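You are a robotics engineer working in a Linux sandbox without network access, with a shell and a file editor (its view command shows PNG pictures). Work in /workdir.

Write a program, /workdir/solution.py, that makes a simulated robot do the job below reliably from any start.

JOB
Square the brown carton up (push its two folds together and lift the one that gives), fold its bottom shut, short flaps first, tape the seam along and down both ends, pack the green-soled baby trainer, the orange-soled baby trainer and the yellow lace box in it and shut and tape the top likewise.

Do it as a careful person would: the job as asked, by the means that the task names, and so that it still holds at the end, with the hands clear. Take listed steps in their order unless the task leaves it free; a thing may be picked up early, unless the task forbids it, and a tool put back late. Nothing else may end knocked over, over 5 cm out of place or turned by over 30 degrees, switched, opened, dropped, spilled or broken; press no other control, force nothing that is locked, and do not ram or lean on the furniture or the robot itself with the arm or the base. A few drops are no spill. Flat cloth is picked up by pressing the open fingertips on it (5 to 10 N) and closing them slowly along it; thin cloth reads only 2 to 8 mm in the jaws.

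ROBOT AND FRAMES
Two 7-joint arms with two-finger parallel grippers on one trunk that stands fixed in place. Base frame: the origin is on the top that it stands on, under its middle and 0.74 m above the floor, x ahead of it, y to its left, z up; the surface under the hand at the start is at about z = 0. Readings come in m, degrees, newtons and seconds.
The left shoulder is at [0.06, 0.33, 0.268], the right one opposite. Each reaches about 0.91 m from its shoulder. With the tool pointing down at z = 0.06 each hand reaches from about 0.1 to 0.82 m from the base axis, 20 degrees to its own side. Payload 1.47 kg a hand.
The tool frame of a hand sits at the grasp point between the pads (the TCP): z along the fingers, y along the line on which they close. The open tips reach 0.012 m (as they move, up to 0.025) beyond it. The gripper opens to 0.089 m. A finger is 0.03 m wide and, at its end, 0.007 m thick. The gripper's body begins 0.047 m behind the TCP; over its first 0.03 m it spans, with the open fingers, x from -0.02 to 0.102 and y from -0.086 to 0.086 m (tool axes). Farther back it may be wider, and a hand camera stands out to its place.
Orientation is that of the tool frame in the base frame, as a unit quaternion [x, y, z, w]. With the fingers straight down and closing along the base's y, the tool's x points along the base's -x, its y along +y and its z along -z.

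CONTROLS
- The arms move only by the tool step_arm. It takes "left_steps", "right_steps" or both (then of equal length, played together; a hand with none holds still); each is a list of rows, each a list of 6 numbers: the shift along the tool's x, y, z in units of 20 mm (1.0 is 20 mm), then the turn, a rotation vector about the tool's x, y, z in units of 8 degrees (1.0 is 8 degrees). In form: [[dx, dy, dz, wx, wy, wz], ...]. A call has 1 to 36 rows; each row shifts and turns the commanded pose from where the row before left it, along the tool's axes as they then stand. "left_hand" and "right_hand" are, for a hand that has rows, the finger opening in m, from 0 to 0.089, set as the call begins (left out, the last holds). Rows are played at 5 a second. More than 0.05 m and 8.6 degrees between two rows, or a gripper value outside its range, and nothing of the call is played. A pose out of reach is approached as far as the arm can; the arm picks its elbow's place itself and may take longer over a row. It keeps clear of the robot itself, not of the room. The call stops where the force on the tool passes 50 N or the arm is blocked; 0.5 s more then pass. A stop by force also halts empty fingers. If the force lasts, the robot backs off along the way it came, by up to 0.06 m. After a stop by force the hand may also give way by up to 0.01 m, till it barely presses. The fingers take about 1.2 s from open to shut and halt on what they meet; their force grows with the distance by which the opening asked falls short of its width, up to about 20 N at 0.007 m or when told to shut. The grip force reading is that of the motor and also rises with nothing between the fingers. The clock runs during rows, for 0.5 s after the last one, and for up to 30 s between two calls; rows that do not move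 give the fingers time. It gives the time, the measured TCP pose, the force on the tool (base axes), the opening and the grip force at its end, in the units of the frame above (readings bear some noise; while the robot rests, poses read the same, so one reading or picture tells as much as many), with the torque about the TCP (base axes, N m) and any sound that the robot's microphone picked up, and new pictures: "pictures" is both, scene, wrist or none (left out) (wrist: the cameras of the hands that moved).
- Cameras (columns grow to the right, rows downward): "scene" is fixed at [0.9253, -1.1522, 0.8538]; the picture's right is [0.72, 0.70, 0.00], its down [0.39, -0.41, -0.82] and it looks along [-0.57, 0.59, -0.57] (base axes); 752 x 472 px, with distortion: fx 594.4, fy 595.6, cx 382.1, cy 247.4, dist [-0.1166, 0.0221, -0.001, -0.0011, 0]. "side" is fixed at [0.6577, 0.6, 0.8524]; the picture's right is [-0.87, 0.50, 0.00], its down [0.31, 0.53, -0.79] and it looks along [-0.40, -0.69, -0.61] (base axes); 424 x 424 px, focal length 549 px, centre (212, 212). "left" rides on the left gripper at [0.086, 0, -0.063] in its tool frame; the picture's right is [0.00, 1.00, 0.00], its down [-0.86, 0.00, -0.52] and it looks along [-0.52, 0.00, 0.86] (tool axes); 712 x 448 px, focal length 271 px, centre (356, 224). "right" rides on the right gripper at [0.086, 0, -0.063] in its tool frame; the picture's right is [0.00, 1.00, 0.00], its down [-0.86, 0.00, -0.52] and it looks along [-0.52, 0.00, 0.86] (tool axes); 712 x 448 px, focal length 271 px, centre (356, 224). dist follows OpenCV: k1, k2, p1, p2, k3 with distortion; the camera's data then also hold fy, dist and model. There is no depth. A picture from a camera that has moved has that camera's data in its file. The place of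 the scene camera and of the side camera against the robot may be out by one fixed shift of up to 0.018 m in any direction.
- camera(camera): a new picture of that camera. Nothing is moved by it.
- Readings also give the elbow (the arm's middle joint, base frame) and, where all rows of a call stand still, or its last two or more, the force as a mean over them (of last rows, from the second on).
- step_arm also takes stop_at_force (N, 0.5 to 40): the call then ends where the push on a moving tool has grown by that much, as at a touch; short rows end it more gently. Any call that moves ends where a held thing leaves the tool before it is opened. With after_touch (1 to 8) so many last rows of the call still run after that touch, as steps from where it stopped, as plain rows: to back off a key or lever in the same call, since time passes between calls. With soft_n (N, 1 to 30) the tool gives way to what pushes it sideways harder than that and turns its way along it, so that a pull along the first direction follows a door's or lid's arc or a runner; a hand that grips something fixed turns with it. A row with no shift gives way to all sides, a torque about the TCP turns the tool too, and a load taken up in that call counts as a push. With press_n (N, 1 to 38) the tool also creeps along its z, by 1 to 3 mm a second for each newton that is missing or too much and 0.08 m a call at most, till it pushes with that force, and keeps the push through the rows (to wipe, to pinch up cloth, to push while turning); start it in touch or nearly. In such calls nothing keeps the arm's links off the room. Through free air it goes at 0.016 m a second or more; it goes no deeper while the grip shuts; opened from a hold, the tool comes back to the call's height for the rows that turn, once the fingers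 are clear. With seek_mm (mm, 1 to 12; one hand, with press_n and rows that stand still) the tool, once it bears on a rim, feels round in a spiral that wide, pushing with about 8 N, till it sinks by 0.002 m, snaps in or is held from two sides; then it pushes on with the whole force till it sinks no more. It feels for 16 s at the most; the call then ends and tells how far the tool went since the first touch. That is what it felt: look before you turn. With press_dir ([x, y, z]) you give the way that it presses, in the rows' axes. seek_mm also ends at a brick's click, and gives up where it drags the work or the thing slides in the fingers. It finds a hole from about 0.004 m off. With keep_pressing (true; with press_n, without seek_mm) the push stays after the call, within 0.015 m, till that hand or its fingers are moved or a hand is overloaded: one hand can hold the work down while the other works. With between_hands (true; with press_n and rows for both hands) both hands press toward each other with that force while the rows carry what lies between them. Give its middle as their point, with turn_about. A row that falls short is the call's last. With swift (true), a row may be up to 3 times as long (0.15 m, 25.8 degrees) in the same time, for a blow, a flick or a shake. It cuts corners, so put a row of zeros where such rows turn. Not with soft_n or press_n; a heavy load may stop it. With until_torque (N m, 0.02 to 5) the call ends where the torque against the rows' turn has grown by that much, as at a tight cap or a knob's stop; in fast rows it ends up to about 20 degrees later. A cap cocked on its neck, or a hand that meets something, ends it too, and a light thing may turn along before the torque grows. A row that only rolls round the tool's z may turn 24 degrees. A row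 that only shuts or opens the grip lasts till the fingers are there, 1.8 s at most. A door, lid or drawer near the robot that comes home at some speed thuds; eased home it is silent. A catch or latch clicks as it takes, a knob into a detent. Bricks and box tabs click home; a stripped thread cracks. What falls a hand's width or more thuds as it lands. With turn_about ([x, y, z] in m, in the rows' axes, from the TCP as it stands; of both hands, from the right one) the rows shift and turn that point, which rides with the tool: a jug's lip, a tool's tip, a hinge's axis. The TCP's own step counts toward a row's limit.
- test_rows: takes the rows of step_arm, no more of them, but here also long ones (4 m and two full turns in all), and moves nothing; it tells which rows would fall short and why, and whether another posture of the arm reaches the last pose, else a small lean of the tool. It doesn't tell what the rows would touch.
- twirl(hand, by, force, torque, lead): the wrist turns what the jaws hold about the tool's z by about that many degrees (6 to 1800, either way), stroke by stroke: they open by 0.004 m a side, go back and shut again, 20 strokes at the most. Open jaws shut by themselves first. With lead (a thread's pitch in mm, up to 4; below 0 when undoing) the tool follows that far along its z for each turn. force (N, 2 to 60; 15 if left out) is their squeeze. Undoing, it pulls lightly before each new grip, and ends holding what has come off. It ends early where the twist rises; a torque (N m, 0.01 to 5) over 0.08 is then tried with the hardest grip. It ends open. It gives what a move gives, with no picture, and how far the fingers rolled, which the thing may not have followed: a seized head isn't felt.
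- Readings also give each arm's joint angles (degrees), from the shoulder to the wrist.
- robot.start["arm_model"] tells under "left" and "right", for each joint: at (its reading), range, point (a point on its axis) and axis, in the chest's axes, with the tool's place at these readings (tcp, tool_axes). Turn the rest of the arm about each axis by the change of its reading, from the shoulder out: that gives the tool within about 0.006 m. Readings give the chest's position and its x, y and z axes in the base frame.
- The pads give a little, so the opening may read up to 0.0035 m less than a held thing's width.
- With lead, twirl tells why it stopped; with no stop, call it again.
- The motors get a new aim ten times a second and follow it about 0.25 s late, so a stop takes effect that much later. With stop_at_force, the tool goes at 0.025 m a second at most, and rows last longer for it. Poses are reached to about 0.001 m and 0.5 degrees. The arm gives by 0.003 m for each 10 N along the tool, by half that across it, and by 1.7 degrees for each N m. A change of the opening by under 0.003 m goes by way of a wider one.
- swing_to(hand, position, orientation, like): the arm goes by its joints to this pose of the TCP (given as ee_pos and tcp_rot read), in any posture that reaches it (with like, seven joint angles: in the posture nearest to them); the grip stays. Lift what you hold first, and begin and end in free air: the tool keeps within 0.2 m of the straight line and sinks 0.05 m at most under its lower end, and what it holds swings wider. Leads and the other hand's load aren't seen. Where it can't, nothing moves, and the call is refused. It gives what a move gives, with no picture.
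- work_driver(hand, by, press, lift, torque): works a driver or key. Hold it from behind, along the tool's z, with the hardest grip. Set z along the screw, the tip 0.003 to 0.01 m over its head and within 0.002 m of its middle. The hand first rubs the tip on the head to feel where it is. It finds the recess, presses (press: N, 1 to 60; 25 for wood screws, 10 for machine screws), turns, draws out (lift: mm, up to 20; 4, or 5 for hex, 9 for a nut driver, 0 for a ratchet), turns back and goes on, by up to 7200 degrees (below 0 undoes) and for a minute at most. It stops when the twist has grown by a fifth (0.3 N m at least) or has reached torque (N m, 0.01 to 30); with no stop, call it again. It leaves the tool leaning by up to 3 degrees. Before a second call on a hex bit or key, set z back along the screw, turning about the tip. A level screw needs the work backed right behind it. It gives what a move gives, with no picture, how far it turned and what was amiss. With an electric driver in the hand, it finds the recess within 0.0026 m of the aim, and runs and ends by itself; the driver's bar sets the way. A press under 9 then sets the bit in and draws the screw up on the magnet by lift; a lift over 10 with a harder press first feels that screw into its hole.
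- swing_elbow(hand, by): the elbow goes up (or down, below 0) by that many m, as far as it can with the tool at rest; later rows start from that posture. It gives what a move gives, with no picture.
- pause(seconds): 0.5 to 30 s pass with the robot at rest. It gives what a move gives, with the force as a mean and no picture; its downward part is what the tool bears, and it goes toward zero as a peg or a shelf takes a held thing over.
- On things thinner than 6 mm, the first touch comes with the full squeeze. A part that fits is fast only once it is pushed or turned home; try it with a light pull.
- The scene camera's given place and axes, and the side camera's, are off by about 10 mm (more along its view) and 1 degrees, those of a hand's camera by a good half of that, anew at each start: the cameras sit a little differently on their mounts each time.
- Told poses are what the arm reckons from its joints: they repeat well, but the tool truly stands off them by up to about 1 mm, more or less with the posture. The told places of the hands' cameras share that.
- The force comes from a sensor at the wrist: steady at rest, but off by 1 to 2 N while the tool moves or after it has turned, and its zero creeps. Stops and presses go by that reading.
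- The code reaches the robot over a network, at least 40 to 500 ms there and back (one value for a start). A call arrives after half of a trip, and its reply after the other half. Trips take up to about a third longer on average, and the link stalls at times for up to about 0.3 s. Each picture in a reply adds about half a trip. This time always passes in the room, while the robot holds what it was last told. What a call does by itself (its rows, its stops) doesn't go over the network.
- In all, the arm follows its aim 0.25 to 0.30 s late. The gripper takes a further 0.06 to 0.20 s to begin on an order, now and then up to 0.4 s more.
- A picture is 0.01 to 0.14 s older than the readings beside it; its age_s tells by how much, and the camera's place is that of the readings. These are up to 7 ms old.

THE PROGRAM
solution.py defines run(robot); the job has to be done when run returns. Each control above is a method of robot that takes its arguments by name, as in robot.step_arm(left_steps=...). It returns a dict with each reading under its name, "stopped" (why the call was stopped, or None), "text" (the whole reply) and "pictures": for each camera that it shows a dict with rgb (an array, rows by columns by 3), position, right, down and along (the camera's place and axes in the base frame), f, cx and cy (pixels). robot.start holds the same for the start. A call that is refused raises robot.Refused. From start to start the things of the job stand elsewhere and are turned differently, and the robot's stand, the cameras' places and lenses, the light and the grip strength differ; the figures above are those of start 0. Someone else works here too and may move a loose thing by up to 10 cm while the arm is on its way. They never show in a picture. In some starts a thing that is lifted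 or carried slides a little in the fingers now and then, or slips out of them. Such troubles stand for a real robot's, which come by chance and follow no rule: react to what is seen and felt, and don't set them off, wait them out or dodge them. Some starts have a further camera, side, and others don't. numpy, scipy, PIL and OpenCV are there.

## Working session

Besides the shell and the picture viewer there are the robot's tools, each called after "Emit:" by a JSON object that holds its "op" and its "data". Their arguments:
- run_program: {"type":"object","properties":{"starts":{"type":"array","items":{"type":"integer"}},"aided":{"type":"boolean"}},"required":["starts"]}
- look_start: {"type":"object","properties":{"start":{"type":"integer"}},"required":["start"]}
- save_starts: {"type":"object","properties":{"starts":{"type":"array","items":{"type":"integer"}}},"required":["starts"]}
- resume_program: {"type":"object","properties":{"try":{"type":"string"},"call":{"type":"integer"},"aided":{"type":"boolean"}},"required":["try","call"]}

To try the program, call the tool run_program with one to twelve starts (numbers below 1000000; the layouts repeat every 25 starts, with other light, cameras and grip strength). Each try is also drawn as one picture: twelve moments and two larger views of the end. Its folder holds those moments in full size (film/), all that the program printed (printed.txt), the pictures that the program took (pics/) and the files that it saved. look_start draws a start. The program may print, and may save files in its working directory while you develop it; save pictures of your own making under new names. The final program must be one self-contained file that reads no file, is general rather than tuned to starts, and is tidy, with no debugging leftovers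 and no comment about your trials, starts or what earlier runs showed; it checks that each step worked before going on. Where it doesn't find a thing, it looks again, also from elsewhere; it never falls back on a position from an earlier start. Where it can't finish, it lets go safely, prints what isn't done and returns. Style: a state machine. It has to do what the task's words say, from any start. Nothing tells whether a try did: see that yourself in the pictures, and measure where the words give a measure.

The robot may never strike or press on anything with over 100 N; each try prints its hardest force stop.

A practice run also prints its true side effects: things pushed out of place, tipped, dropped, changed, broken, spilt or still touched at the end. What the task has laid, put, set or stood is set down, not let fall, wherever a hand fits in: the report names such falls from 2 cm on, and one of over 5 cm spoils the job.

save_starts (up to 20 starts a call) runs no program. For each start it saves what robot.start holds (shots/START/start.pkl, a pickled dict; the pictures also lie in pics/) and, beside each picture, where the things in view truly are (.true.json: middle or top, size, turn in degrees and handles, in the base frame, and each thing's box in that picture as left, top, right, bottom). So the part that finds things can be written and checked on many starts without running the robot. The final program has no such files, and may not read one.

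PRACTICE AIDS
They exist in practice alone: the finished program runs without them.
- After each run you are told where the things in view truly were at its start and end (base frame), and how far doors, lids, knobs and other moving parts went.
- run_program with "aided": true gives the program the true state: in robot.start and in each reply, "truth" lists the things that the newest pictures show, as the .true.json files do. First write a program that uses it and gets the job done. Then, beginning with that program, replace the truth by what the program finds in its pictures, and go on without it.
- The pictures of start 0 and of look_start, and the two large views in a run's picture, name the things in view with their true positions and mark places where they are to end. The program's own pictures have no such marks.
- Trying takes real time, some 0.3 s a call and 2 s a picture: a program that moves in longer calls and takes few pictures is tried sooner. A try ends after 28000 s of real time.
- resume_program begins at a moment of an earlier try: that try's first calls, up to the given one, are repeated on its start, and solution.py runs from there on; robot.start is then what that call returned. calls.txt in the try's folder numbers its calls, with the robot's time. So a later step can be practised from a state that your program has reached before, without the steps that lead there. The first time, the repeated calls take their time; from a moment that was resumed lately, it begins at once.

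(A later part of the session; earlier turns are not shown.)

```bash
cd /workdir; sed -n 330,892p src/e_job.py
```

```text
        self.home.setdefault(name, eyes.places[name])
        rig.grip({hand: 0})
        self.held, rig.load[hand] = (name, hand, hold), balls_of(name, inv(hold) @ eyes.attitude(name))
        self.check_hold()
        del rig.obstacles[name]

    def let_go(self, opening):
        hand = self.held[1]
        self.held, self.rig.load[hand] = None, NO_BALLS
        self.rig.grip({hand: opening})

    def still_held(self):
        if self.rig.width(self.held[1]) < 0.015:
            self.let_go(OPEN)
        return bool(self.held)

    def spots_near(self, name, place, yaws=range(0, 360, 30)):
        offsets = sorted(itertools.product(np.arange(-0.15, 0.16, 0.05), repeat=2), key=norm)
        spots = (shift(*offset, 0) @ place @ turn(Z, yaw) for offset in offsets for yaw in yaws)
        return [spot for spot in spots if self.is_free(name, spot, 0.03)][:120]

    def check_hold(self):
        name = self.held[0]
        if not self.still_held():
            raise Trouble(f'the {name} is not in the hand')

    def is_free(self, name, spot, room):
        return self.eyes.bare(footprint(name, spot, 0.016)) and nearest(self.others(name), footprint(name, spot)) > room

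    def free_spots(self, name):
        """Places beside the bench with room all round, the best first, each with the cost of straying from the row."""
        bench, offered = self.bench(), []
        grid = itertools.product(np.arange(0.2, 0.5, 0.01), np.arange(0.1, 0.375, 0.01), range(-180, 180, 15))
        period = 180 if name == LACES else 360
        for cost, x, y, yaw in sorted((((x - 0.315) / 0.05) ** 2 - y / 0.03 + (wrap(yaw, period) / 20) ** 2, x, y, yaw) for x, y, yaw in grid):
            spot = on_table(x, y, BERTHS[name].yaw + yaw)
            if (self.is_free(name, spot, 0.026) and nearest(bench, footprint(name, spot)) > 0.012
                    and all(np.any(np.greater(gap(spot, T), (0.025, 10))) for _, T in offered)):
                offered.append((cost, spot))
                yield cost - offered[0][0], spot

    def easiest_move(self, name):
        """Which hand best carries a thing by which firm hold to which free spot; None if every way is awkward."""
        takings = [taking for taking in self.takings(name, grasps_of(name)) if taking[0] < 2 * FAIR]
        limit, best = 5 * FAIR, None
        for spot_cost, spot in self.free_spots(name):
            if not takings or takings[0][0] + spot_cost + EASY > limit:
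                break
            spot_cost += self.packing_cost(name, spot)
            for cost, hand, hold in takings:
                if cost + spot_cost < limit:
                    cost += spot_cost + self.easiest_hold(name, spot, [hold], [hand])[0]
                    if cost < limit:
                        limit, best = cost, (hand, hold, spot)
        return best

    def set_aside(self, name):
        """Carries one of the goods to a spot from where it is easy to pack, or else drags it out into the open."""
        move = self.easiest_move(name)
        if move:
            hand, hold, spot = move
            self.pick(name, hand, hold)
            self.lay_down(spot)
            self.laid_out.append(name)
        else:
            self.draw_out(name)

    def draw_out(self, name):
        """Drags a thing away from the nearest arm's base by its far end. On the table a poor hold will do."""
        rig, place = self.rig, self.eyes.places[name]

        def openness(T):
            return min(norm(T[:2, 3] - arm.shoulder[:2]) for arm in rig.arms.values())

        end = max(0.035, -0.035, key=lambda along: openness(place @ shift(along, 0, 0)))
        spots = [shift(length * cos(heading), length * sin(heading), 0) @ place for length in (0.08, 0.15) for heading in range(-90, 91, 15)]
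        spots = [spot for spot in spots if openness(spot) > openness(place) + 0.04 and self.is_free(name, spot, 0.012)]
        limit, best = TOO_AWKWARD, None
        for cost, hand, hold in self.takings(name, grasps_of(name, [end], range(-45, 61, 15), leans=(0, 12, -12, 20, -20))):
            leaning = (hold[2, 1] / 0.2) ** 2
            if cost + leaning + EASY < limit:
                cost, found, index = rig.choose([approach(place @ hold) + approach(spot @ hold)[::-1] for spot in spots], [name], [hand], FAIR)
                if found and cost + leaning < limit:
                    limit, best = cost + leaning, (hand, hold, spots[index])
        if not best:
            raise Trouble(f'no hand gets at the {name}')
        hand, hold, spot = best
        self.grasp(name, hand, hold, approach(spot @ hold)[::-1])
        rig.follow({hand: [spot @ hold]}, step=0.005, stop_at_force=15)
        self.leave_at(spot)

    def lay_down(self, spot):
        rig, (_, hand, hold) = self.rig, self.held
        way = approach(spot @ hold)
        rig.ready_alone(hand, way)
        rig.follow({hand: way[:-1]})
        self.lower(way[-1], 0.05)
        self.leave_at(spot)

    def lower(self, T, leeway):
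        """Lowers the held thing till it stands, which it has to with the hand at most the leeway above T."""
        rig, (name, hand, _) = self.rig, self.held
        self.check_hold()
        if rig.move({hand: [raised(T, 0.012)]}, step=0.0055, stop_at_force=10):
            rig.touch(hand, raised(T, -0.006), 2.5)
        if rig.pose(hand)[2, 3] > T[2, 3] + leeway:
            raise Trouble(f'the {name} does not go all the way down')

    def leave_at(self, spot):
        rig, (name, hand, hold) = self.rig, self.held
        way = approach(spot @ hold)
        self.let_go(self.opening(name))
        self.eyes.note(name, spot)
        rig.follow({hand: way[-2:-1]})
        self.eyes.spot(name, hand)
        rig.follow({hand: way[:1]})

    def slide(self, name, target, holds, opening):
        """Slides a flat-topped thing to the target under the fingertips, set on it as one of the holds says."""
        rig, place = self.rig, self.eyes.places[name]
        rig.grip(both(lambda hand: opening))
        ways = [[raised(place @ hold, 0.07), *(blend(place, target, share) @ hold for share in np.linspace(0, 1, 9))] for hold in holds]
        _, hand, index = rig.choose(ways, [name])
        if not hand:
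            raise Trouble(f'no hand gets at the {name}')
        rig.ready_alone(hand, ways[index], [name])
        way = ways[index][1:]
        rig.follow({hand: [raised(way[0], 0.012)]}, step=0.01)
        if not rig.touch(hand, raised(way[0], -0.012), 5):
            raise Trouble(f'the fingers do not meet the {name}')
        way = [raised(T, rig.aim[hand][2, 3] - T[2, 3] - 0.002) for T in way]
        rig.follow({hand: way[:1]}, settle=1)
        rig.follow({hand: way[1:]}, step=0.008, angle=3, settle=1)
        rig.follow({hand: [raised(way[-1], 0.09)]})
        self.eyes.note(name, target)

    def ease_leaflet_back(self):
        """Pushes each end of the leaflet's foot back a little if it reaches onto the bench."""
        rig, leaflet = self.rig, self.eyes.places.get(LEAFLET)
        foot = np.outer(np.linspace(-0.5, 0.5, 15), Y) * LEAFLET_WIDTH + 0.01 * Z
        if leaflet is None or nearest(BENCH, apply(leaflet, foot)) > 0:
            return 'place_sheet'
        line = min(BENCH_DEPTH, self.home.setdefault(LEAFLET, leaflet)[0, 3] + 0.03)
        rig.grip(both(lambda hand: 0))
        for x, y, _ in sorted(apply(leaflet, foot[[2, -3]]), key=lambda end: end[0]):
            ways = [[shift(along, y, z) @ turn(Y, -10) @ turn(X, lean) @ down(heading) @ shift(0, 0, -tip_length(0))
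                     for along, z in ((x - 0.03, 0.1), (x - 0.03, 0.024), (line + 0.004, 0.024), (line - 0.02, 0.1))]
                    for lean in (0, 30, -30) for heading in (90, -90)]
            _, hand, index = rig.choose(ways, [LEAFLET, CARTON])
            if hand and x < line + 0.01:
                rig.ready_alone(hand, ways[index], [LEAFLET, CARTON])
                rig.follow({hand: ways[index]}, step=0.005, stop_at_force=15)
        self.eyes.note(LEAFLET, on_table(line + 0.001, leaflet[1, 3]))
        return 'place_sheet'

    # squaring up

    def place_sheet(self):
        """Slides the flat carton to where both hands can reach its folds."""
        sheet = self.eyes.carton()
        distance, angle = gap(sheet, SQUARING_SPOT)
        if distance < 0.008 and angle < 2.5:
            return 'square_up'
        holds = [shift(x, y - WIDTH / 2, HEIGHT[FLAT] + tip_length(OPEN)) @ down(heading)
                 for x, y in ((0, 0), (0, 0.04), (0.02, 0.08), (0.02, 0.12)) for heading in (90, -90)]
        self.slide(CARTON, sheet_way(sheet)[1], holds, OPEN)
        return 'place_sheet'

    def square_up(self):
        """Pushes the folds together, lifts the one that gives, and bends it past square so that it stays."""
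        rig = self.rig
        sheet = self.eyes.places[CARTON]

        def frame(angle):
            return sheet @ shift(0, np.interp(angle, [30, 75], [0, -0.085]), 0)

        def stop(angle, away=0.0):
            return frame(angle) @ edge_on(LEFT, (0, LENGTH / 2 + away, np.interp(angle, [35, 88], [0.002, 0.016])),
                                          np.interp(angle, [35, 88], [0, 27]))

        def lifter(angle, away=0.0, press=0.0):
            fold = (0, -LENGTH / 2 - WIDTH * cos(angle) - away, CARD + WIDTH * sin(angle) - press)
            tilt, overlap = np.interp(angle, [10, 60], [10, 20]), np.interp(angle, [10, 60, 80], [0.005, 0.02, 0.026])
            return (frame(angle) @ shift(fold) @ turn(Y, np.interp(angle, [30, 80], [12, 0])) @ turn(X, tilt) @ down(0)
                    @ shift(0, -OPEN / 2, overlap - tip_length(OPEN)))

        rising = np.arange(10, 89, 6)
        rig.grip({LEFT: 0.03, RIGHT: OPEN})
        rig.ready({LEFT: [raised(stop(2, 0.012), 0.08), stop(2, 0.012)] + [stop(a) for a in rising],
                   RIGHT: [raised(lifter(2, 0.015), 0.08), lifter(2, 0.015)] + [lifter(a) for a in rising]}, [CARTON])
        rig.follow({LEFT: [stop(2, 0.012)], RIGHT: [lifter(2, 0.015)]}, step=0.012, settle=1)
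        squeeze = 0.006
        for angle in (2, 2, 2, 2.5, 3, 4, 6, 10):
            rig.follow({LEFT: [stop(angle, -squeeze)], RIGHT: [lifter(angle, -squeeze)]}, step=0.003, settle=3)
            squeeze += np.clip((35 + rig.force(RIGHT)[1]) / 2500, -0.002, 0.005)
        easing = [(angle, -squeeze * max(0, 1 - (angle - 10) / 25)) for angle in rising]
        rig.follow({LEFT: [stop(*k) for k in easing], RIGHT: [lifter(*k) for k in easing]}, step=0.005, settle=1)
        for press in np.arange(0.006, 0.016, 0.0015):
            rig.follow({RIGHT: [lifter(88, 0, press)]}, settle=2)
            if rig.force(RIGHT)[2] > 9:
                break
        else:
            raise Trouble('the carton did not open')
        rig.follow({LEFT: [raised(stop(88, 0.02), 0.05), raised(stop(88, 0.06), 0.2)]})
        rig.follow({RIGHT: [lifter(angle, 0, press) for angle in range(93, 134, 5)]}, step=0.007, settle=12)
        rig.follow({RIGHT: [lifter(angle, 0, press / 2) for angle in range(128, 87, -5)] + [raised(lifter(88, 0.02), 0.08)]},
                   step=0.015)
        self.eyes.confirm(LYING, place=frame(55))
        return 'stand_up'

    def between_hands(self, way_of):
        """Takes the carton between the hands by its ends. way_of tells each hand's way at a distance from the middle."""
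        rig = self.rig
        wide, tight = END + 0.018, END - 0.0035
        coming = both(lambda hand: [raised(way_of(hand, wide)[0], 0.07), way_of(hand, wide)[0]])
        leaving = both(lambda hand: [way_of(hand, wide)[-1], raised(way_of(hand, wide + 0.015)[-1], 0.11)])
        rig.grip(both(lambda hand: 0.022))
        rig.ready(both(lambda hand: coming[hand] + way_of(hand, tight) + leaving[hand]), [CARTON])
        rig.follow(coming, settle=2)
        slack = rig.force(LEFT)[1] - rig.force(RIGHT)[1]
        rig.follow(both(lambda hand: way_of(hand, tight)[:1]), step=0.003, settle=3)
        squeeze = (rig.force(LEFT)[1] - rig.force(RIGHT)[1] - slack) / 2
        if squeeze < 2:
            raise Trouble('the carton is not between the hands')
        tight -= (11 - squeeze) / 3000
        rig.follow(both(lambda hand: way_of(hand, tight)), step=0.01, angle=4, settle=1)
        rig.follow(leaving, step=0.008)

    def centred_carton(self):
        """Measures the standing carton, after sliding it back to its spot if it has strayed."""
        carton = self.eyes.carton()
        distance, angle = gap(carton, STANDING_SPOT)
        if distance < 0.011 and angle < 3.5:
            return carton
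        height = HEIGHT[self.eyes.stance] - 0.03
        self.between_hands(lambda hand, reach: [T @ edge_on(hand, (0, SIDE[hand] * reach, height), 12, 15) for T in (carton, STANDING_SPOT)])
        self.eyes.note(CARTON, STANDING_SPOT)
        return self.eyes.carton()

    def tip_over(self, stance, next_stance, pin, drift=BASE):
        """Takes the carton between the hands by its ends and tips it a quarter turn away from the robot.

        pin is where the fingers hold it: how far behind the edge it tips over, and how high. The hands
        turn it in the air till the pin is past that edge, then set the edge down and let it pivot.
        They allow for the drift that the carton has afterwards, as it settles and is worked on.
        """
        edge = self.eyes.places[CARTON] @ shift(REACH[stance], 0, 0)
        last_edge = STANDING_SPOT @ inv(drift) @ shift(-REACH[next_stance], 0, 0)
        carried = np.degrees(np.arctan2(*pin)) + 17
        first_roll = 46 - carried

        def hold(hand, edge, angle, reach):
            point = apply(turn(Y, angle), (-pin[0], SIDE[hand] * reach, pin[1]))
            return edge @ edge_on(hand, point, 12, np.interp(angle, [0, carried, 90], [first_roll, 46, 25]))

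        def tipping(hand, reach):
            stages = np.r_[np.linspace(0, carried, 5), np.linspace(carried, 90, 7)]
            drawn_in = np.r_[0, 0.06, 0.26, 0.6, np.full(5, 0.9), 0.92, 0.96, 1]
            heights = np.r_[0.015, np.full(4, 0.022), np.linspace(-0.001, -0.002, 7)]
            return [hold(hand, raised(blend(edge, last_edge, share), z), angle, reach)
                    for angle, share, z in zip(stages, drawn_in, heights)]

        self.between_hands(tipping)
        self.eyes.confirm(next_stance, None if next_stance == ON_SIDE else (0, 0), STANDING_SPOT)

    def stand_up(self):
        self.tip_over(LYING, INVERTED, (0.097, 0.135), on_table(0, 0, 4))
        return 'fold_short_flaps'

    def lay_on_side(self):
        self.tip_over(INVERTED, ON_SIDE, (0.075, 0.138))
        return 'set_upright'

    def set_upright(self):
        self.tip_over(ON_SIDE, UPRIGHT, (0.07, 0.13), on_table(0.008, 0, -3))
        return 'pack'

    def unpacked(self):
        return [name for name in GOODS if name not in self.packed]

    def pack(self):
        rig, hand, name = self.rig, LEFT, self.unpacked()[0]
        berth, carton = BERTHS[name], self.centred_carton()
        cost, _, hold = self.easiest_hold(name, self.eyes.places[name], berth.holds, [hand])
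        if cost > 2 * FAIR:
            self.set_aside(name)
            return 'pack'
        self.pick(name, hand, hold)
        T = berth.tool(carton, hold)
        rig.ready({hand: [raised(T, 0.19), T]}, [CARTON])
        self.lower(T, 0.013)
        self.let_go(rig.width(hand) + 0.014)
        rig.grip({hand: rig.width(hand) - 0.004})
        rig.follow({hand: [raised(T, 0.06)]}, step=0.008)
        rig.follow({hand: [raised(T, 0.19)]})
        return 'tuck_in'

    def tuck_in(self):
        """Checks that a thing is in the carton, and shoves it to the wall to make room for the next."""
        rig, hand, name = self.rig, LEFT, self.unpacked()[0]
        if not self.eyes.in_carton(name):
            raise Trouble(f'the {name} is not in the carton')
        berth = BERTHS[name]
        if berth.shove:
            way = berth.shoving(self.eyes.places[CARTON])
            rig.grip({hand: 0})
            rig.ready({hand: way}, [CARTON])
            if rig.move({hand: way[:2]}, step=0.015) and rig.move({hand: way[2:-1]}, step=0.005, angle=3, stop_at_force=10):
                rig.grip({hand: berth.shove[-1]})
                rig.grip({hand: 0})
            rig.follow({hand: [raised(rig.aim[hand], 0.24 - rig.aim[hand][2, 3])]})
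        self.packed.append(name)
        return 'pack' if self.unpacked() else 'fold_short_flaps'

    def fold_short_flaps(self):
        rig, stance = self.rig, self.eyes.stance
        hinges = raised(self.centred_carton(), HEIGHT[stance] - 2 * CARD)
        tilt, deepest = 25, (155 if stance == INVERTED else 106)

        def pusher(hand, angle, radius=0.062, away=0.0):
            off = CARD + away + max(0, 0.03 * sin(angle - 90 + tilt))
            point = (0, SIDE[hand] * (LENGTH / 2 - radius * sin(angle) + off * cos(angle)), radius * cos(angle) + off * sin(angle))
            return hinges @ edge_on(hand, point, tilt, 5)

        coming = both(lambda hand: [pusher(hand, 0, 0.11, 0.04), pusher(hand, 0, away=0.025)])
        folding = both(lambda hand: [pusher(hand, angle) for angle in np.linspace(0, deepest, 16)])
        leaving = both(lambda hand: [pusher(hand, 90), pusher(hand, 45, away=0.01), pusher(hand, 10, 0.13)])
        rig.grip(both(lambda hand: 0.02))
        rig.ready(both(lambda hand: coming[hand] + folding[hand] + leaving[hand]), [CARTON])
        rig.follow(coming)
        rig.follow(folding, step=0.007, settle=8)
        rig.follow(leaving, step=0.012)
        self.eyes.confirm(stance, (87 if stance == INVERTED else 54, 0))
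        return 'fold_long_flaps' if stance == INVERTED else 'pin_short_flaps'

    def pin_short_flaps(self):
        """Over the goods the short flaps do not stay down, so one hand pins them till the far flap is over them."""
        rig = self.rig
        hinges = raised(self.centred_carton(), HEIGHT[UPRIGHT] - CARD)
        pin = hinges @ shift(-0.03, 0, tip_length(OPEN) - 0.028) @ down(180)

        def pusher(angle, radius=0.05, away=0.0):
            return on_long_flap(LEFT, hinges, angle, radius, away, y=0.05)

        coming = [pusher(0, 0.12, 0.02), pusher(0, away=0.02)]
        folding = [pusher(angle) for angle in range(0, 91, 6)]
        rig.grip({LEFT: 0, RIGHT: OPEN})
        rig.ready({LEFT: coming + folding, RIGHT: [raised(pin, 0.12), pin]}, [CARTON])
        rig.follow({LEFT: coming[1:], RIGHT: [pin]}, step=0.005, stop_at_force=20)
        self.bear_down(RIGHT, pin, 12)
        rig.follow({LEFT: folding}, step=0.007)
        self.bear_down(LEFT, raised(folding[-1], 0.002), 22)
        rig.follow({RIGHT: [raised(pin, 0.13)]}, step=0.012)
        return 'fold_last_flap'

    def fold_last_flap(self):
        """Folds the near flap while the other hand's push on the far one keeps the carton in place."""
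        rig = self.rig
        hinges = raised(self.eyes.places[CARTON], HEIGHT[UPRIGHT] - CARD)

        def pusher(angle, radius=0.055, away=0.0):
            return on_long_flap(RIGHT, hinges, angle, radius, away, y=-0.02)

        coming = [pusher(0, 0.12, 0.02), pusher(0, away=0.02)]
        folding = [pusher(angle) for angle in range(0, 91, 6)]
        leaving = {hand: [shift(SIDE[hand] * 0.02, 0, 0.04) @ T, shift(SIDE[hand] * 0.03, SIDE[hand] * 0.06, 0.13) @ T]
                   for hand, T in ((LEFT, rig.aim[LEFT]), (RIGHT, folding[-1]))}
        rig.grip({RIGHT: 0})
        rig.ready({RIGHT: coming + folding + leaving[RIGHT]}, [CARTON])
        rig.follow({RIGHT: coming})
        rig.follow({RIGHT: folding}, step=0.007, settle=8)
        rig.follow(leaving, step=0.012)
        self.eyes.confirm(UPRIGHT, (87, 47))
        return 'take_gun'

    def fold_long_flaps(self):
        rig = self.rig
        hinges = raised(self.centred_carton(), HEIGHT[INVERTED] - CARD)
        coming = both(lambda hand: [shift(0, SIDE[hand] * 0.05, 0) @ on_long_flap(hand, hinges, 0, 0.12, 0.02),
                                    on_long_flap(hand, hinges, 0, 0.1, 0.02), on_long_flap(hand, hinges, 0, away=0.02)])
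        folding = both(lambda hand: [on_long_flap(hand, hinges, angle) for angle in range(0, 91, 6)])
        leaving = both(lambda hand: [on_long_flap(hand, hinges, 60), on_long_flap(hand, hinges, 30),
                                     shift(0, SIDE[hand] * 0.08, 0) @ on_long_flap(hand, hinges, 10, 0.13)])
        rig.grip(both(lambda hand: 0))
        rig.ready(both(lambda hand: coming[hand] + folding[hand] + leaving[hand]), [CARTON])
        rig.follow(coming)
        rig.follow(folding, step=0.007, settle=8)
        rig.follow(leaving, step=0.012)
        self.eyes.confirm(INVERTED, (87, 47))
        return 'take_gun'

    def easiest_lift(self, place, hold=GUN_HOLD):
        """The cost, and the way in the lying gun's frame, of raising it clear of everything with the right hand."""
        def room(T):
            return nearest(self.others(GUN), apply(place @ T, GUN_BALLS[:, :3]))

        lifts = [gun_lift(back, aside) for back in (0, 0.1, 0.2) for aside in (0, -0.06, 0.06)]
        ways = [[raised(hold, 0.09), *(lift @ hold)] for lift in np.array(lifts) if min(map(room, lift)) > min(room(BASE) - 0.005, 0.04)]
        cost, hand, index = self.rig.choose([list(place @ way) for way in ways], [GUN], [RIGHT], FAIR)
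        return cost, ways[index] if hand else None

    def carry_gun(self, spots):
        """Carries the gun level, by its handle, to the first of the spots that is easy to get to."""
        holds = [hold for hold in grasps_at(GUN_NECK) if hold[0, 2] > -0.4]
        hand, hold, spot = self.easiest_carry(GUN, holds, spots, lambda spot, hold: approach(spot @ hold))
        self.pick(GUN, hand, hold)
        self.lay_down(spot)

    def make_gun_handy(self):
        """Moves the gun if it lies on the bench or is awkward to raise."""
        place = self.eyes.places[GUN]
        if nearest(BENCH, footprint(GUN, place)) < 0.02 or self.easiest_lift(place)[0] > 3 * FAIR:
            self.carry_gun(self.spots_near(GUN, GUN_SPOT, [0]))

    def lay_gun_ready(self):
        self.make_gun_handy()
        return 'ease_leaflet_back'

    def take_gun(self):
        rig, eyes, hand = self.rig, self.eyes, RIGHT
        self.make_gun_handy()
        self.centred_carton()
        rig.grip({hand: 0.055})
        lift = self.gun_way(GUN_HOLD)
        rig.ready_alone(hand, list(eyes.places[GUN] @ lift), [GUN])
        way = eyes.spot(GUN, hand) @ lift
        rig.follow({hand: way[:2]}, step=0.005, stop_at_force=10)
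        self.take_hold(GUN, hand, GUN_HOLD)
        self.slip, self.aside = np.zeros(3), 0.0
        rig.follow({hand: way[2:]}, settle=2)
        self.check_gun()
        return 'hold_flaps'

    def gun_way(self, hold):
        way = self.easiest_lift(self.eyes.places[GUN], hold)[1]
        if way is None:
            raise Trouble('the right hand does not get at the place of the tape gun')
        return way

    def roll_on(self, way, normal, push, give):
        """Rolls the gun along the way, pushing against the normal; returns how often tape was heard to come off the roll.

        give is the hand's yield in m/N.
        """
        rig, ahead = self.rig, list(way)
        rig.follow({RIGHT: [shift(normal * 0.012) @ way[0]]}, step=0.012, settle=4)
        rig.sounds.clear()
        unloaded, depth, deepest = rig.force(RIGHT), -0.004, 0.012 + push * give
        while ahead:
            rig.follow({RIGHT: [shift(-normal * depth) @ ahead[0]]}, step=0.004, settle=3)
            lack = push - (rig.force(RIGHT) - unloaded) @ normal
            if len(ahead) < len(way) or lack < 0.1 * push or depth == deepest:
                ahead.pop(0)
            depth = min(depth + 0.7 * lack * give, deepest)
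        rig.follow({RIGHT: [shift(normal * max(deepest - depth, 0.01)) @ way[-1]]}, step=0.006)
        return rig.sounds.count('rip')

    def tape(self, way, normal, push, give, rips):
        """Tape only takes with the roller on the seam, so a stroke with too few rips is made again to either side."""
        for aside in self.aside + np.array([0, 0.011, -0.011]):
            if self.roll_on([shift(aside, 0, 0) @ T for T in way], normal, push, give) >= rips:
                self.aside = aside
                return
        raise Trouble('the tape does not take')

    def seam(self):
        return Seam(self.eyes.places[CARTON], HEIGHT[self.eyes.stance], self.slip)

    def check_gun(self):
        """Measures how far the roller is out of place because the gun has slid or turned in the fingers."""
        self.check_hold()
        hold = self.eyes.in_hand(*self.held)
        if hold is not None:
            self.slip = apply(GUN_HOLD @ inv(hold), GUN_ROLLER) - GUN_ROLLER
        if norm(self.slip) > 0.03:
            raise Trouble('the tape gun sits badly in the fingers')

    def bear_down(self, hand, T, force):
        """Lowers the fingers on what lies at T till they press on it with the force."""
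        rig = self.rig
        for height in np.arange(-0.002, -0.024, -0.002):
            rig.follow({hand: [raised(T, height)]}, step=0.005, settle=2)
            if rig.force(hand)[2] > force:
                return
        raise Trouble('the fingers do not meet the carton')

    def hold_flaps(self):
        """Brings the gun to the start of the seam, and holds the long flaps shut with the other hand."""
        rig, seam = self.rig, self.seam()
        rig.grip({LEFT: 0})
        rig.ready(seam.rehearsal(), [CARTON])
        rig.follow({LEFT: [seam.ASIDE]})
        rig.follow({RIGHT: seam.crossing}, step=0.015)
        rig.follow({LEFT: seam.over_flaps})
        rig.follow({RIGHT: seam.coming}, step=0.015, settle=1)
        rig.grip({LEFT: OPEN})
        self.bear_down(LEFT, seam.holding, 26)
        self.check_gun()
        return 'tape_first_end'

    def tape_first_end(self):
        seam = self.seam()
        self.tape(seam.first_end, seam.carton[:3, 1], push=4.7, give=0.0025, rips=2)
        self.rig.follow({RIGHT: [seam.first_edge]}, step=0.008)
        self.tape(seam.along[:2], Z, push=7, give=0.0005, rips=1)
        self.eyes.expect(self.eyes.stance, (90, 90))
        return 'tape_seam'

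    def tape_seam(self):
        rig, seam = self.rig, self.seam()
        rig.follow({LEFT: [raised(seam.holding, 0.04)]})
        rig.grip({LEFT: 0})
        rig.follow({LEFT: [seam.ASIDE]})
        self.tape(seam.along[1:], Z, push=7, give=0.0005, rips=9)
        rig.follow({RIGHT: seam.last_edge})
        self.check_hold()
        return 'tape_last_end'

    def tape_last_end(self):
        rig, seam = self.rig, self.seam()
        rig.follow({LEFT: [raised(seam.steadying, 0.03)]})
        rig.grip({LEFT: OPEN})
        self.bear_down(LEFT, seam.steadying, 15)
        self.tape(seam.last_end, -seam.carton[:3, 1], push=4.7, give=0.0012, rips=2)
        rig.follow({RIGHT: [seam.cut]}, step=0.012)
        rig.follow({LEFT: [raised(seam.steadying, 0.12)]})
        if 'snap' not in rig.sounds:
            raise Trouble('the tape is not cut')
        return 'put_gun_down'

    def lay_gun_down(self):
        rig, hand, place = self.rig, RIGHT, self.eyes.places[GUN]
        way = list(place @ self.gun_way(shift(-self.slip[0], 0, 0) @ GUN_HOLD))[::-1]
        rig.ready_alone(hand, way)
        self.check_hold()
        rig.follow({hand: way[:-1]}, step=0.015, settle=1)
        self.let_go(0.055)
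        self.eyes.note(GUN, place)
        rig.follow({hand: way[-1:]})
        self.eyes.spot(GUN, hand)

    def put_gun_down(self):
        if self.held:
            self.lay_gun_down()
        elif self.eyes.stance == INVERTED:
            self.make_gun_handy()
        return 'check_seam'

    def check_seam(self):
        if not self.eyes.seam_taped():
            raise Trouble('the tape does not run along the seam and down both ends')
        self.taped.append(self.eyes.stance)
        return 'lay_on_side' if self.eyes.stance == INVERTED else 'put_gun_back'

    def put_gun_back(self):
        if np.all(np.less(gap(self.eyes.places[GUN], self.home[GUN]), (0.03, 15))):
            return 'done'
        self.carry_gun([self.home[GUN]])
        return 'put_gun_back'


def run(robot):
    Job(robot).run()
```

```bash
cd /workdir && for s in 1 3 6 7 9 10 12 13 16 22; do echo "#### $s"; sed -n '/#### drop/,$p' runs/068_start$s/log.txt | grep -E 'EXC|####|REFUS|stopped|thud' | cut -c1-170 | uniq | head -8; done
```

```text
#### 1
#### drop tape gun
EXC PicklingError("Can't pickle <class '<run_path>.Tumble'>: import of module '<run_path>' failed") []
#### 3
#### drop tape gun
#### drop orange-soled trainer
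  165 sw l 460,160,134 F 0,0,-0 w0 |  heard: thud stopped (left hand): the held thing left the tool; the commanded pose is now the measured one
EXC test the left arm was stopped on its way
#### drop tape gun
EXC PicklingError("Can't pickle <class '<run_path>.Tumble'>: import of module '<run_path>' failed") []
#### 6
#### drop tape gun
  160 st r 276,-497,356 F 1,-0,-0 w89 |  heard: thud
EXC PicklingError("Can't pickle <class '<run_path>.Tumble'>: import of module '<run_path>' failed") []
#### 7
#### drop tape gun
EXC PicklingError("Can't pickle <class '<run_path>.Tumble'>: import of module '<run_path>' failed") []
#### 9
#### drop tape gun
EXC PicklingError("Can't pickle <class '<run_path>.Tumble'>: import of module '<run_path>' failed") []
#### 10
#### drop tape gun
EXC PicklingError("Can't pickle <class '<run_path>.Tumble'>: import of module '<run_path>' failed") []
#### 12
#### drop tape gun
EXC PicklingError("Can't pickle <class '<run_path>.Tumble'>: import of module '<run_path>' failed") []
#### 13
#### drop tape gun
EXC PicklingError("Can't pickle <class '<run_path>.Tumble'>: import of module '<run_path>' failed") []
#### 16
#### drop tape gun
EXC PicklingError("Can't pickle <class '<run_path>.Tumble'>: import of module '<run_path>' failed") []
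#### 22
#### drop tape gun
  108 st r 301,-522,370 F 5,2,1 w89 |  heard: thud
EXC ['survey', 'survey', 'survey'] the tape gun is nowhere to be seen
#### drop orange-soled trainer
EXC PicklingError("Can't pickle <class '<run_path>.Tumble'>: import of module '<run_path>' failed") []
```

```bash
cd /workdir && cat src/c_things.py src/d2_eyes.py
```

```text
# ---------------------------------------------------------------- the things

GREEN, ORANGE, LACES = 'green-soled trainer', 'orange-soled trainer', 'lace box'
GUN, CARTON, LEAFLET = 'tape gun', 'carton', 'leaflet'
GOODS = (LACES, ORANGE, GREEN)

# A thing's frame lies on the table under it. A trainer's x points to its toe, the gun's to its nose.
EXTENT = {GREEN: ((-0.074, 0.074), (-0.0265, 0.0265), (0, 0.058)),
          ORANGE: ((-0.074, 0.074), (-0.0265, 0.0265), (0, 0.058)),
          LACES: ((-0.045, 0.045), (-0.02, 0.02), (0, 0.026)),
          GUN: ((-0.153, 0.153), (-0.056, 0.069), (0, 0.058))}

# How a thing may lie once it has fallen over: its roll and pitch, the height of its middle, where a hand
# takes it, and by how much that hand has to roll it on for it to settle on its next side.
Tumble = collections.namedtuple('Tumble', 'roll pitch height grip righting')
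TRAINER_TUMBLES = [Tumble(109 * side, 0, 0.019, (-0.022, -0.0055 * side, 0.035), -76 * side) for side in (1, -1)]
TUMBLES = {GREEN: TRAINER_TUMBLES, ORANGE: TRAINER_TUMBLES, LACES: [Tumble(90, 0, 0.02, (0, 0, 0.037), -57)],
           GUN: [Tumble(90, -6.3, 0.0404, (0.033, 0, 0.089), -60), Tumble(-90, -21.2, 0.0553, (0.036, 0, 0.088), 60),
                 Tumble(180, -2, 0.027, (-0.046, 0.012, 0.031), 75)]}

# The carton's y runs along its seams. While it lies, its frame is under the long wall that is
# lowest, its top flaps point along x, and the fold that gives is toward -y.
LENGTH, WIDTH, WALL, FLAP, CARD = 0.22, 0.15, 0.092, 0.075, 0.004
TUBE = WALL + 2 * FLAP
END, FLANK = LENGTH / 2 + CARD, WIDTH / 2 + CARD

# The stances that the carton goes through, with its reach along x and its height in each.
FLAT, LYING, INVERTED, ON_SIDE, UPRIGHT = 'flat', 'lying', 'inverted', 'on its side', 'upright'
REACH = {FLAT: TUBE / 2, LYING: TUBE / 2, INVERTED: FLANK, ON_SIDE: 0.0855, UPRIGHT: FLANK}
HEIGHT = {FLAT: 0.013, LYING: 2 * FLANK, INVERTED: 0.171, ON_SIDE: 2 * FLANK, UPRIGHT: 0.096}
SHEET = ((-TUBE / 2, TUBE / 2), (-LENGTH / 2 - WIDTH, LENGTH / 2), (0, HEIGHT[FLAT]))

GUN_GRIP, GUN_NECK, GUN_NOSE = (-0.112, -0.012, 0.03), (-0.046, -0.012, 0.031), (0.151, 0, 0)
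GUN_ROLLER, ROLLER_RADIUS = (0.139, -0.044, 0.029), 0.012
GUN_BALLS = np.array([(0.139, -0.044, z, 0.013) for z in (0.01, 0.029, 0.048)]
                     + [(0.105, -0.015, z, 0.018) for z in (0.012, 0.044)]
                     + [(0.035 + 0.032 * cos(a), 0.015 + 0.032 * sin(a), z, 0.024)
                        for a in range(0, 360, 45) for z in (0.016, 0.042)]
                     + [(x, -0.012, 0.029, 0.02) for x in (-0.035, -0.07, -0.105, -0.14)] + [(-0.015, y, 0.008, 0.015) for y in (-0.012, 0.01)])

# The leaflet's frame is at the middle of its front edge, with x pointing in under its face.
LEAFLET_WIDTH, LEAFLET_FACE, LEAFLET_LEAN = 0.42, 0.297, 26.8


def corners(ranges):
    return np.array(list(itertools.product(*ranges)), float)


def tumbled(name, tumble):
    """The frame of a fallen thing, from the table under its middle."""
    return raised(turn(Y, tumble.pitch) @ turn(X, tumble.roll), tumble.height) @ shift(0, 0, -EXTENT[name][2][1] / 2)


def footprint(name, pose, margin=0.0):
    """Points spread over the patch of table that a thing covers."""
    along, across, _ = np.add(EXTENT[name], (-margin, margin))
    return apply(pose, corners((np.linspace(*along, 9), np.linspace(*across, 4), [0.01])))


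def blocks_of(name, pose):
    if name == LEAFLET:
        across = -LEAFLET_WIDTH / 2, LEAFLET_WIDTH / 2
        return [Block(pose @ turn(Y, LEAFLET_LEAN), (0, 0.06), across, (0, LEAFLET_FACE)), Block(pose, (0.01, 0.2), across, (0, 0.01))]
    return [Block(pose, *EXTENT[name])]


def carton_blocks(pose, stance):
    if stance == FLAT:
        return [Block(pose, *SHEET)]
    flaps = 0.06 if stance in (INVERTED, UPRIGHT) else 0
    return [Block(pose, (-REACH[stance], REACH[stance]), (-END, END), (0, HEIGHT[stance] + flaps))]


def oval(x, y, z, length, width=None, count=12):
    angles = np.linspace(0, 360, count, endpoint=False)
    return np.c_[x + length / 2 * cos(angles), y + (width or length) / 2 * sin(angles), np.full(count, z)]


def border(ranges, out):
    """Points round the top of a box, this far outside it."""
    along, across = (np.linspace(low - out, high + out, 5) for low, high in ranges[:2])
    return np.array([(x, y, ranges[2][1]) for x in along for y in across if x in along[::4] or y in across[::4]])


# A thing is found by its marks, and then measured by the outlines of its parts, which are listed by colour.
# The parts may depend on further values, each within about its spread of 0.
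Looks = collections.namedtuple('Looks', 'marks parts spreads', defaults=[()])


def box_looks(colour, ranges):
    marks = [(colour, border(ranges, -0.006)), ('not ' + colour, border(ranges, 0.008))]
    return Looks(marks, lambda: {colour: [corners(ranges)]})


def trainer_looks(colour):
    marks = [('pale', oval(-0.042, 0, 0.057, 0.02, 0.008)), (colour, oval(-0.043, 0, 0.057, 0.044, 0.028)),
             (colour, oval(-0.004, 0, 0.052, 0.03, 0.01)), ('black', oval(0.042, 0, 0.035, 0.02, 0.012))]
    heel = np.vstack([oval(-0.04, 0, 0.003, 0.068, 0.047), oval(-0.042, 0, 0.03, 0.06, 0.042), oval(-0.044, 0, 0.057, 0.05, 0.03)])
    front = np.vstack([oval(0.014, 0, 0.004, 0.11, 0.054), oval(0.02, 0, 0.02, 0.108, 0.052), oval(-0.01, 0, 0.05, 0.04, 0.02)])
    return Looks(marks, lambda: {'not grey or buff': [heel, front], 'pale': [oval(-0.042, 0, 0.0578, 0.036, 0.019, 24)]})


def gun_looks():
    marks = [('red', oval(0.035, 0.015, 0.056, 0.056)), ('orange', oval(0.035, 0.015, 0.054, 0.093)),
             ('red', oval(-0.09, -0.012, 0.04, 0.11, 0.008))]
    return Looks(marks, lambda: {'red': [oval(0.035, 0.015, 0.055, 0.073, count=24), gun_handle()]})


def gun_handle():
    return np.array([(x, -0.012 + y, 0.029 + z) for x in (-0.152, -0.026) for y, z, _ in oval(0, 0, 0, 0.024, 0.036)])


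def fallen_looks(name, tumble):
    frame, side = tumbled(name, tumble), np.sign(tumble.roll)
    if name == LACES:
        return box_looks('yellow', np.sort(apply(frame, np.transpose(EXTENT[name])).T))
    if name == GUN:
        colour, drums = 'red or orange', ((0.035, 0.015, 0.108), (*GUN_ROLLER[:2], 2 * ROLLER_RADIUS))
        parts = [gun_handle(), *(np.vstack([oval(x, y, z, size, count=24) for z in (0.005, 0.053)]) for x, y, size in drums)]
        marks = [('red', apply(frame, oval(-0.122, -0.012, 0.029, 0.055, 0.004))), (colour, apply(frame, oval(0.035, 0.015, 0.029, 0.085, 0.004)))]
    else:
        (colour, parts), _ = LOOKS[name].parts().items()
        marks = [({GREEN: 'green', ORANGE: 'red'}[name], oval(-0.046, 0.009 * side, 0.041, 0.036, 0.006)),
                 ('black', oval(0, 0.028 * side, 0.026, 0.1, 0.002)), (colour, oval(-0.035, -0.018 * side, 0.028, 0.04, 0.006)),
                 (colour[4:], oval(0.055, -0.028 * side, 0.004, 0.02, 0.004))]
    return Looks(marks, lambda: {colour: [apply(frame, part) for part in parts]})


def carton_looks(stance, flaps):
    """Once the carton is squared, its shape has a skew and, while it stands, a change of angle for each upper flap."""
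    if stance == FLAT:
        return box_looks('card', SHEET)
    reach, height = REACH[stance], HEIGHT[stance]
    inside = np.add(((-reach, reach), (-END, END), (0, height)), (CARD, -CARD))

    def parts(skew=0.0, *bends):
        shear = np.eye(4)
        shear[1, 0 if flaps else 2] = skew
        shapes = [np.vstack([corners(inside + CARD * np.outer(axis, (-1, 1))) for axis in (X, Y, Z)])]
        for k, bend in enumerate(bends):
            out, half, z = ((LENGTH / 2, WIDTH / 2 - CARD, height - 2 * CARD), (WIDTH / 2, LENGTH / 2, height - CARD))[k % 2]
            hinge = turn(Z, 90 - 90 * k) @ shift(out, 0, z) @ turn(Y, -flaps[k % 2] - bend)
            shapes.append(apply(hinge, corners(((0, CARD), (-half, half), (0, FLAP)))))
        return {'card': [apply(shear, shape) for shape in shapes]}

    marks = [('card', border(((-reach, reach), (-END, END), (0, z)), -0.007)) for z in (0.007, height - 0.007)]
    if flaps and not flaps[1]:
        marks.append(('card', corners(((-WIDTH / 2, WIDTH / 2), (-0.1, 0, 0.1), [height + FLAP - 0.02]))))
    return Looks(marks, parts, (0.05, 8, 8, 8, 8) if flaps else (0.05,))


LOOKS = {GREEN: trainer_looks('green'), ORANGE: trainer_looks('orange'), GUN: gun_looks(),
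         LACES: box_looks('yellow', EXTENT[LACES])}
LOOKS.update({(name, tumble): fallen_looks(name, tumble) for name in TUMBLES for tumble in TUMBLES[name]})
FLAP_TIPS = [apply(turn(Z, 90 - 90 * k), corners(([(END, FLANK)[k % 2] - CARD / 2], np.linspace(-0.06, 0.06, 7), [FLAP - 0.02])))
             for k in range(4)]


# ---------------------------------------------------------------- looking

HAND_CAMERA = shift(0.086, 0, -0.063) @ turn(Y, -31.16) @ turn(Z, 90)
POLE_BALLS = np.array(chain(0, 0.018, (0, 0, 0.03), (0, 0, 0.7)))[:, 1:]
TABLE, MAP_CELL = ((-0.1, 0.55), (-0.8, 0.45)), 0.01
ALL_YAWS = np.arange(0, 360, 6)
OVER_OPEN_TOP = shift(0, 0.01, 0.23) @ down(-90) @ turn(Y, 10)

# Viewpoints: where the camera is, what it looks at, and the heading of the picture's top.
SURVEY = {LEFT: [((0.40, 0.25, 0.46), (0.22, 0.22, 0), 0), ((0.26, 0.04, 0.46), (0.24, 0.1, 0), -80),
                 ((0.17, 0.08, 0.48), (0.3, 0.05, 0), -160), ((0.36, 0.05, 0.50), (0.15, -0.05, 0), 0)],
          RIGHT: [((0.40, -0.25, 0.46), (0.22, -0.22, 0), 0), ((0.26, -0.04, 0.46), (0.24, -0.1, 0), 80),
                  ((0.17, -0.12, 0.48), (0.33, -0.15, 0), 160), ((0.3, -0.62, 0.46), (0.18, -0.58, 0), -40)]}
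WIDER_SURVEY = {LEFT: [((0.42, 0.36, 0.42), (0.3, 0.34, 0), 0), ((0.14, 0.09, 0.42), (0.04, 0.18, 0), -50)],
                RIGHT: [((0.42, -0.45, 0.42), (0.32, -0.45, 0), 0), ((0.03, -0.66, 0.46), (0.02, -0.55, 0), -90),
                        ((0.42, -0.7, 0.44), (0.34, -0.68, 0), -30), ((0.14, -0.09, 0.42), (0.04, -0.18, 0), 50)]}


def viewing(eye, target, heading):
    """The pose of the tool for a viewpoint."""
    along = np.subtract(target, eye) / norm(np.subtract(target, eye))
    right = np.cross(along, (cos(heading), sin(heading), 0))
    T = shift(eye)
    T[:3, :3] = np.column_stack([right / norm(right), np.cross(along, right / norm(right)), along])
    return T @ inv(HAND_CAMERA)


def around(T, distance, angle):
    """The area and the yaws of the poses near T."""
    return T[:2, 3:] + [-distance, distance], yaw_of(T) + np.arange(-angle, angle + 1, 6)


class Eyes:
    """Finds things with the hands' cameras, and keeps their places and the rig's obstacles up to date."""

    def __init__(self, rig):
        self.rig = rig
        self.mounts, self.greys = dict.fromkeys(HANDS, BASE), dict.fromkeys(HANDS, PLAIN_GREY)
        self.places, self.tumbles = {}, {}
        self.stance, self.flaps = FLAT, None
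        self.bare_map = False

    def view(self, hand):
        rig = self.rig
        picture = rig.robot.camera(camera=hand)['pictures'][hand]
        arms = [rig.arms[arm].balls(rig.joints(arm), finger_balls(rig.width(arm))) for arm in HANDS]
        balls = np.vstack([POLE_BALLS, *(np.c_[centres[0], radii] for centres, radii in arms)])
        return View(hand, picture, balls, self.mounts[hand], self.greys[hand])

    def tour(self, viewpoints):
        rig, views = self.rig, []
        for hand in HANDS:
            rig.rest(OTHER[hand])
            for viewpoint in viewpoints[hand]:
                rig.ready({hand: [viewing(*viewpoint)]})
                views.append(self.view(hand))
        return views

    def survey(self, names):
        """Looks the table over for the named things, and learns from the pictures how the cameras see."""
        rig = self.rig
        if not self.places:
            rig.obstacles[LEAFLET] = [Block(BASE, (0.15, 1), (-1, 1), (0, 0.28)), Block(BASE, (-1, -0.08), (-1, 1), (0, 0.28))]
        views = [self.view(hand) for hand in HANDS]
        for viewpoints in (SURVEY, WIDER_SURVEY):
            views += self.tour(viewpoints)
            pairs = match_features(views)
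            self.mounts = calibrate(pairs)
            self.greys = {hand: table_grey([view for view in views if view.hand == hand]) for hand in HANDS}
            for view in views:
                view.adjust(self.mounts[view.hand], self.greys[view.hand])
            names = [name for name in names if not self.find_anywhere(name, views)]
            if not names:
                break
        leaflet = find_leaflet(pairs, self.mounts)
        if leaflet is not None:
            self.note(LEAFLET, leaflet)
        elif LEAFLET not in self.places:
            rig.obstacles[LEAFLET] = rig.obstacles[LEAFLET][-1:]
        self.map_table(views)
        if names:
            raise Trouble(f'the {names[0]} is nowhere to be seen')

    def map_table(self, views):
        """Marks where table has been seen with nothing on it but things of the job."""
        cells = np.stack(np.meshgrid(*(np.arange(*span, MAP_CELL) for span in TABLE), 0, indexing='ij'), -1)[:, :, 0]
        self.bare_map |= np.nan_to_num(share_of(views, 'grey', cells)) > 0.25
        for name in (*GOODS, GUN, CARTON):
            for block in self.rig.obstacles.get(name, ()):
                self.bare_map |= block.distance(cells) < (0.035 if name == GUN else 0.012)

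    def bare(self, points):
        cells = (points[:, :2] - np.array(TABLE)[:, 0]) / MAP_CELL
        return map_coordinates(self.bare_map, cells.T, order=0).all()

    def attitude(self, name):
        return tumbled(name, self.tumbles[name]) if name in self.tumbles else BASE

    def note(self, name, place):
        self.places[name] = place
        self.rig.obstacles[name] = carton_blocks(place, self.stance) if name == CARTON else blocks_of(name, place @ self.attitude(name))

    def expect(self, stance, flaps=None, place=None):
        """Takes on what the hands have done to the carton; flaps are the angles of the short and the long ones."""
        self.stance, self.flaps = stance, flaps
        self.note(CARTON, self.places[CARTON] if place is None else place)

    def looks_of(self, name):
        if name == CARTON:
            return carton_looks(self.stance, self.flaps)
        return LOOKS[name, self.tumbles[name]] if name in self.tumbles else LOOKS[name]

    def find(self, name, views, area, yaws):
        """Notes where the views show a thing; returns how well it fits there, or 0 if they do not show it."""
        squared = name == CARTON and self.stance != FLAT
        for view in views:
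            view.screens = [] if squared or self.stance == FLAT else self.rig.obstacles[CARTON]
        fit, place, _ = locate(views, self.looks_of(name), area, yaws, [self.places[name]] if squared else [])
        if fit < 0.45:
            return 0
        if name == CARTON and name not in self.places:
            place = facing_sheet(views, place)
        elif name == CARTON and gap(place, self.places[name])[1] > 90:
            place = place @ on_table(0, 0 if squared else -WIDTH, 180)
        self.note(name, place)
        return fit

    def find_anywhere(self, name, views):
        """As find, for a thing that may be anywhere on the table and may have fallen over."""
        self.tumbles.pop(name, None)
        fit = self.find(name, views, TABLE, ALL_YAWS)
        if fit < 0.75 and name in TUMBLES:
            fallen_fit, place, tumble = locate_fallen(views, name, TABLE, ALL_YAWS)
            if fallen_fit > max(fit, 0.45):
                fit, self.tumbles[name] = fallen_fit, tumble
                self.note(name, place)
        return fit

    def spot(self, name, hand):
        """Measures, from where the hand is, a thing that ought to be about where it was."""
        if not self.find(name, [self.view(hand)], *around(self.places[name], 0.03, 18)):
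            raise Trouble(f'the {name} is not where it was')
        return self.places[name]

    def lies_still(self, name, hand):
        """Whether a thing right under the hand lies where it was measured."""
        view, place, looks = self.view(hand), self.places[name], self.looks_of(name)
        core = footprint(name, place, -0.01)
        covered = view.read(view.edge_distance(next(iter(looks.parts()))), core)[view.sees(core)] < 0
        return covered.sum() >= 0.72 * len(covered) and gap(fit_outline([view], looks, place)[1], place)[0] < 0.023

    def in_hand(self, name, hand, hold):
        """How a thing is held now that it may have slid or turned between the pads; None if it is not seen."""
        pads, tool = turn(X, 90), self.rig.pose(hand)
        parts = {colour: [apply(inv(hold @ pads), part) for part in group] for colour, group in LOOKS[name].parts().items()}
        fit, place, _ = fit_outline([self.view(hand)], Looks([], lambda: parts), tool @ pads)
        return hold @ pads @ inv(place) @ tool if fit > 0.4 else None

    def inspect_carton(self):
        """Measures the carton from above both its ends; returns the views and how well it fits them."""
        self.rig.ready(both(lambda hand: [edge_on(hand, (0.255, 0.115 * SIDE[hand] - 0.035, 0.35), 12)]))
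        self.rig.grip(both(lambda hand: OPEN))
        views = [self.view(hand) for hand in HANDS]
        return views, self.find(CARTON, views, *around(self.places[CARTON], 0.13, 36))

    def carton(self):
        if not self.inspect_carton()[1]:
            raise Trouble('the carton is not where it was')
        return self.places[CARTON]

    def confirm(self, stance, flaps=None, place=None):
        """Checks that the carton is as the hands should have left it. If it is not, it is taken to be as before."""
        before = self.stance, self.flaps
        self.expect(stance, flaps, place)
        views, fit = self.inspect_carton()
        place = self.places[CARTON]
        if stance == before[0]:
            tips = [apply(raised(place, HEIGHT[stance]), FLAP_TIPS[k]) for k in range(4) if flaps[k % 2]]
            unchanged = any(np.nanmin(share_of(views, 'card', points), initial=1) > 0.9 for points in tips)
        else:
            unchanged = locate(views, carton_looks(*before), *around(place, 0.13, 36), [place])[0] > fit
        if unchanged:
            self.expect(*before)
            raise Trouble('a flap still stands up' if stance == before[0] else f'the carton is still {before[0]}')

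    def seam_taped(self):
        """Whether the carton is redder on the seam, and down both ends, than beside it."""
        views, fit = self.inspect_carton()
        top = raised(self.places[CARTON], HEIGHT[self.stance])

        def redness(view, run, aside):
            """The tint at a run from the middle, measured along the tape's way, this far to both sides."""
            x, run, _ = corners((np.add.outer((-aside, aside), (-0.004, 0, 0.004)).ravel(), run + np.array([-0.004, 0, 0.004]), [0])).T
            points = apply(top, np.c_[x, SIDE[view.hand] * np.minimum(run, END), np.minimum(END - run, 0)])
            return np.median(view.read((view.rgb[..., 0] + 1.0) / (view.rgb[..., 1] + 1.0), points))

        return fit and all(redness(view, run, 0.011) > 1.045 * redness(view, run, 0.04)
                           for view in views for run in (0.01, 0.03, 0.05, 0.07, 0.09, END + 0.022, END + 0.037))

    def in_carton(self, name):
        floor = self.places[CARTON]
        self.rig.ready_alone(LEFT, [floor @ OVER_OPEN_TOP])
        views = [self.view(LEFT)]
        return any(search(views, LOOKS[key].marks, *around(floor, 0.07, 180)) for key in (name, *((name, tumble) for tumble in TUMBLES[name])))
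```

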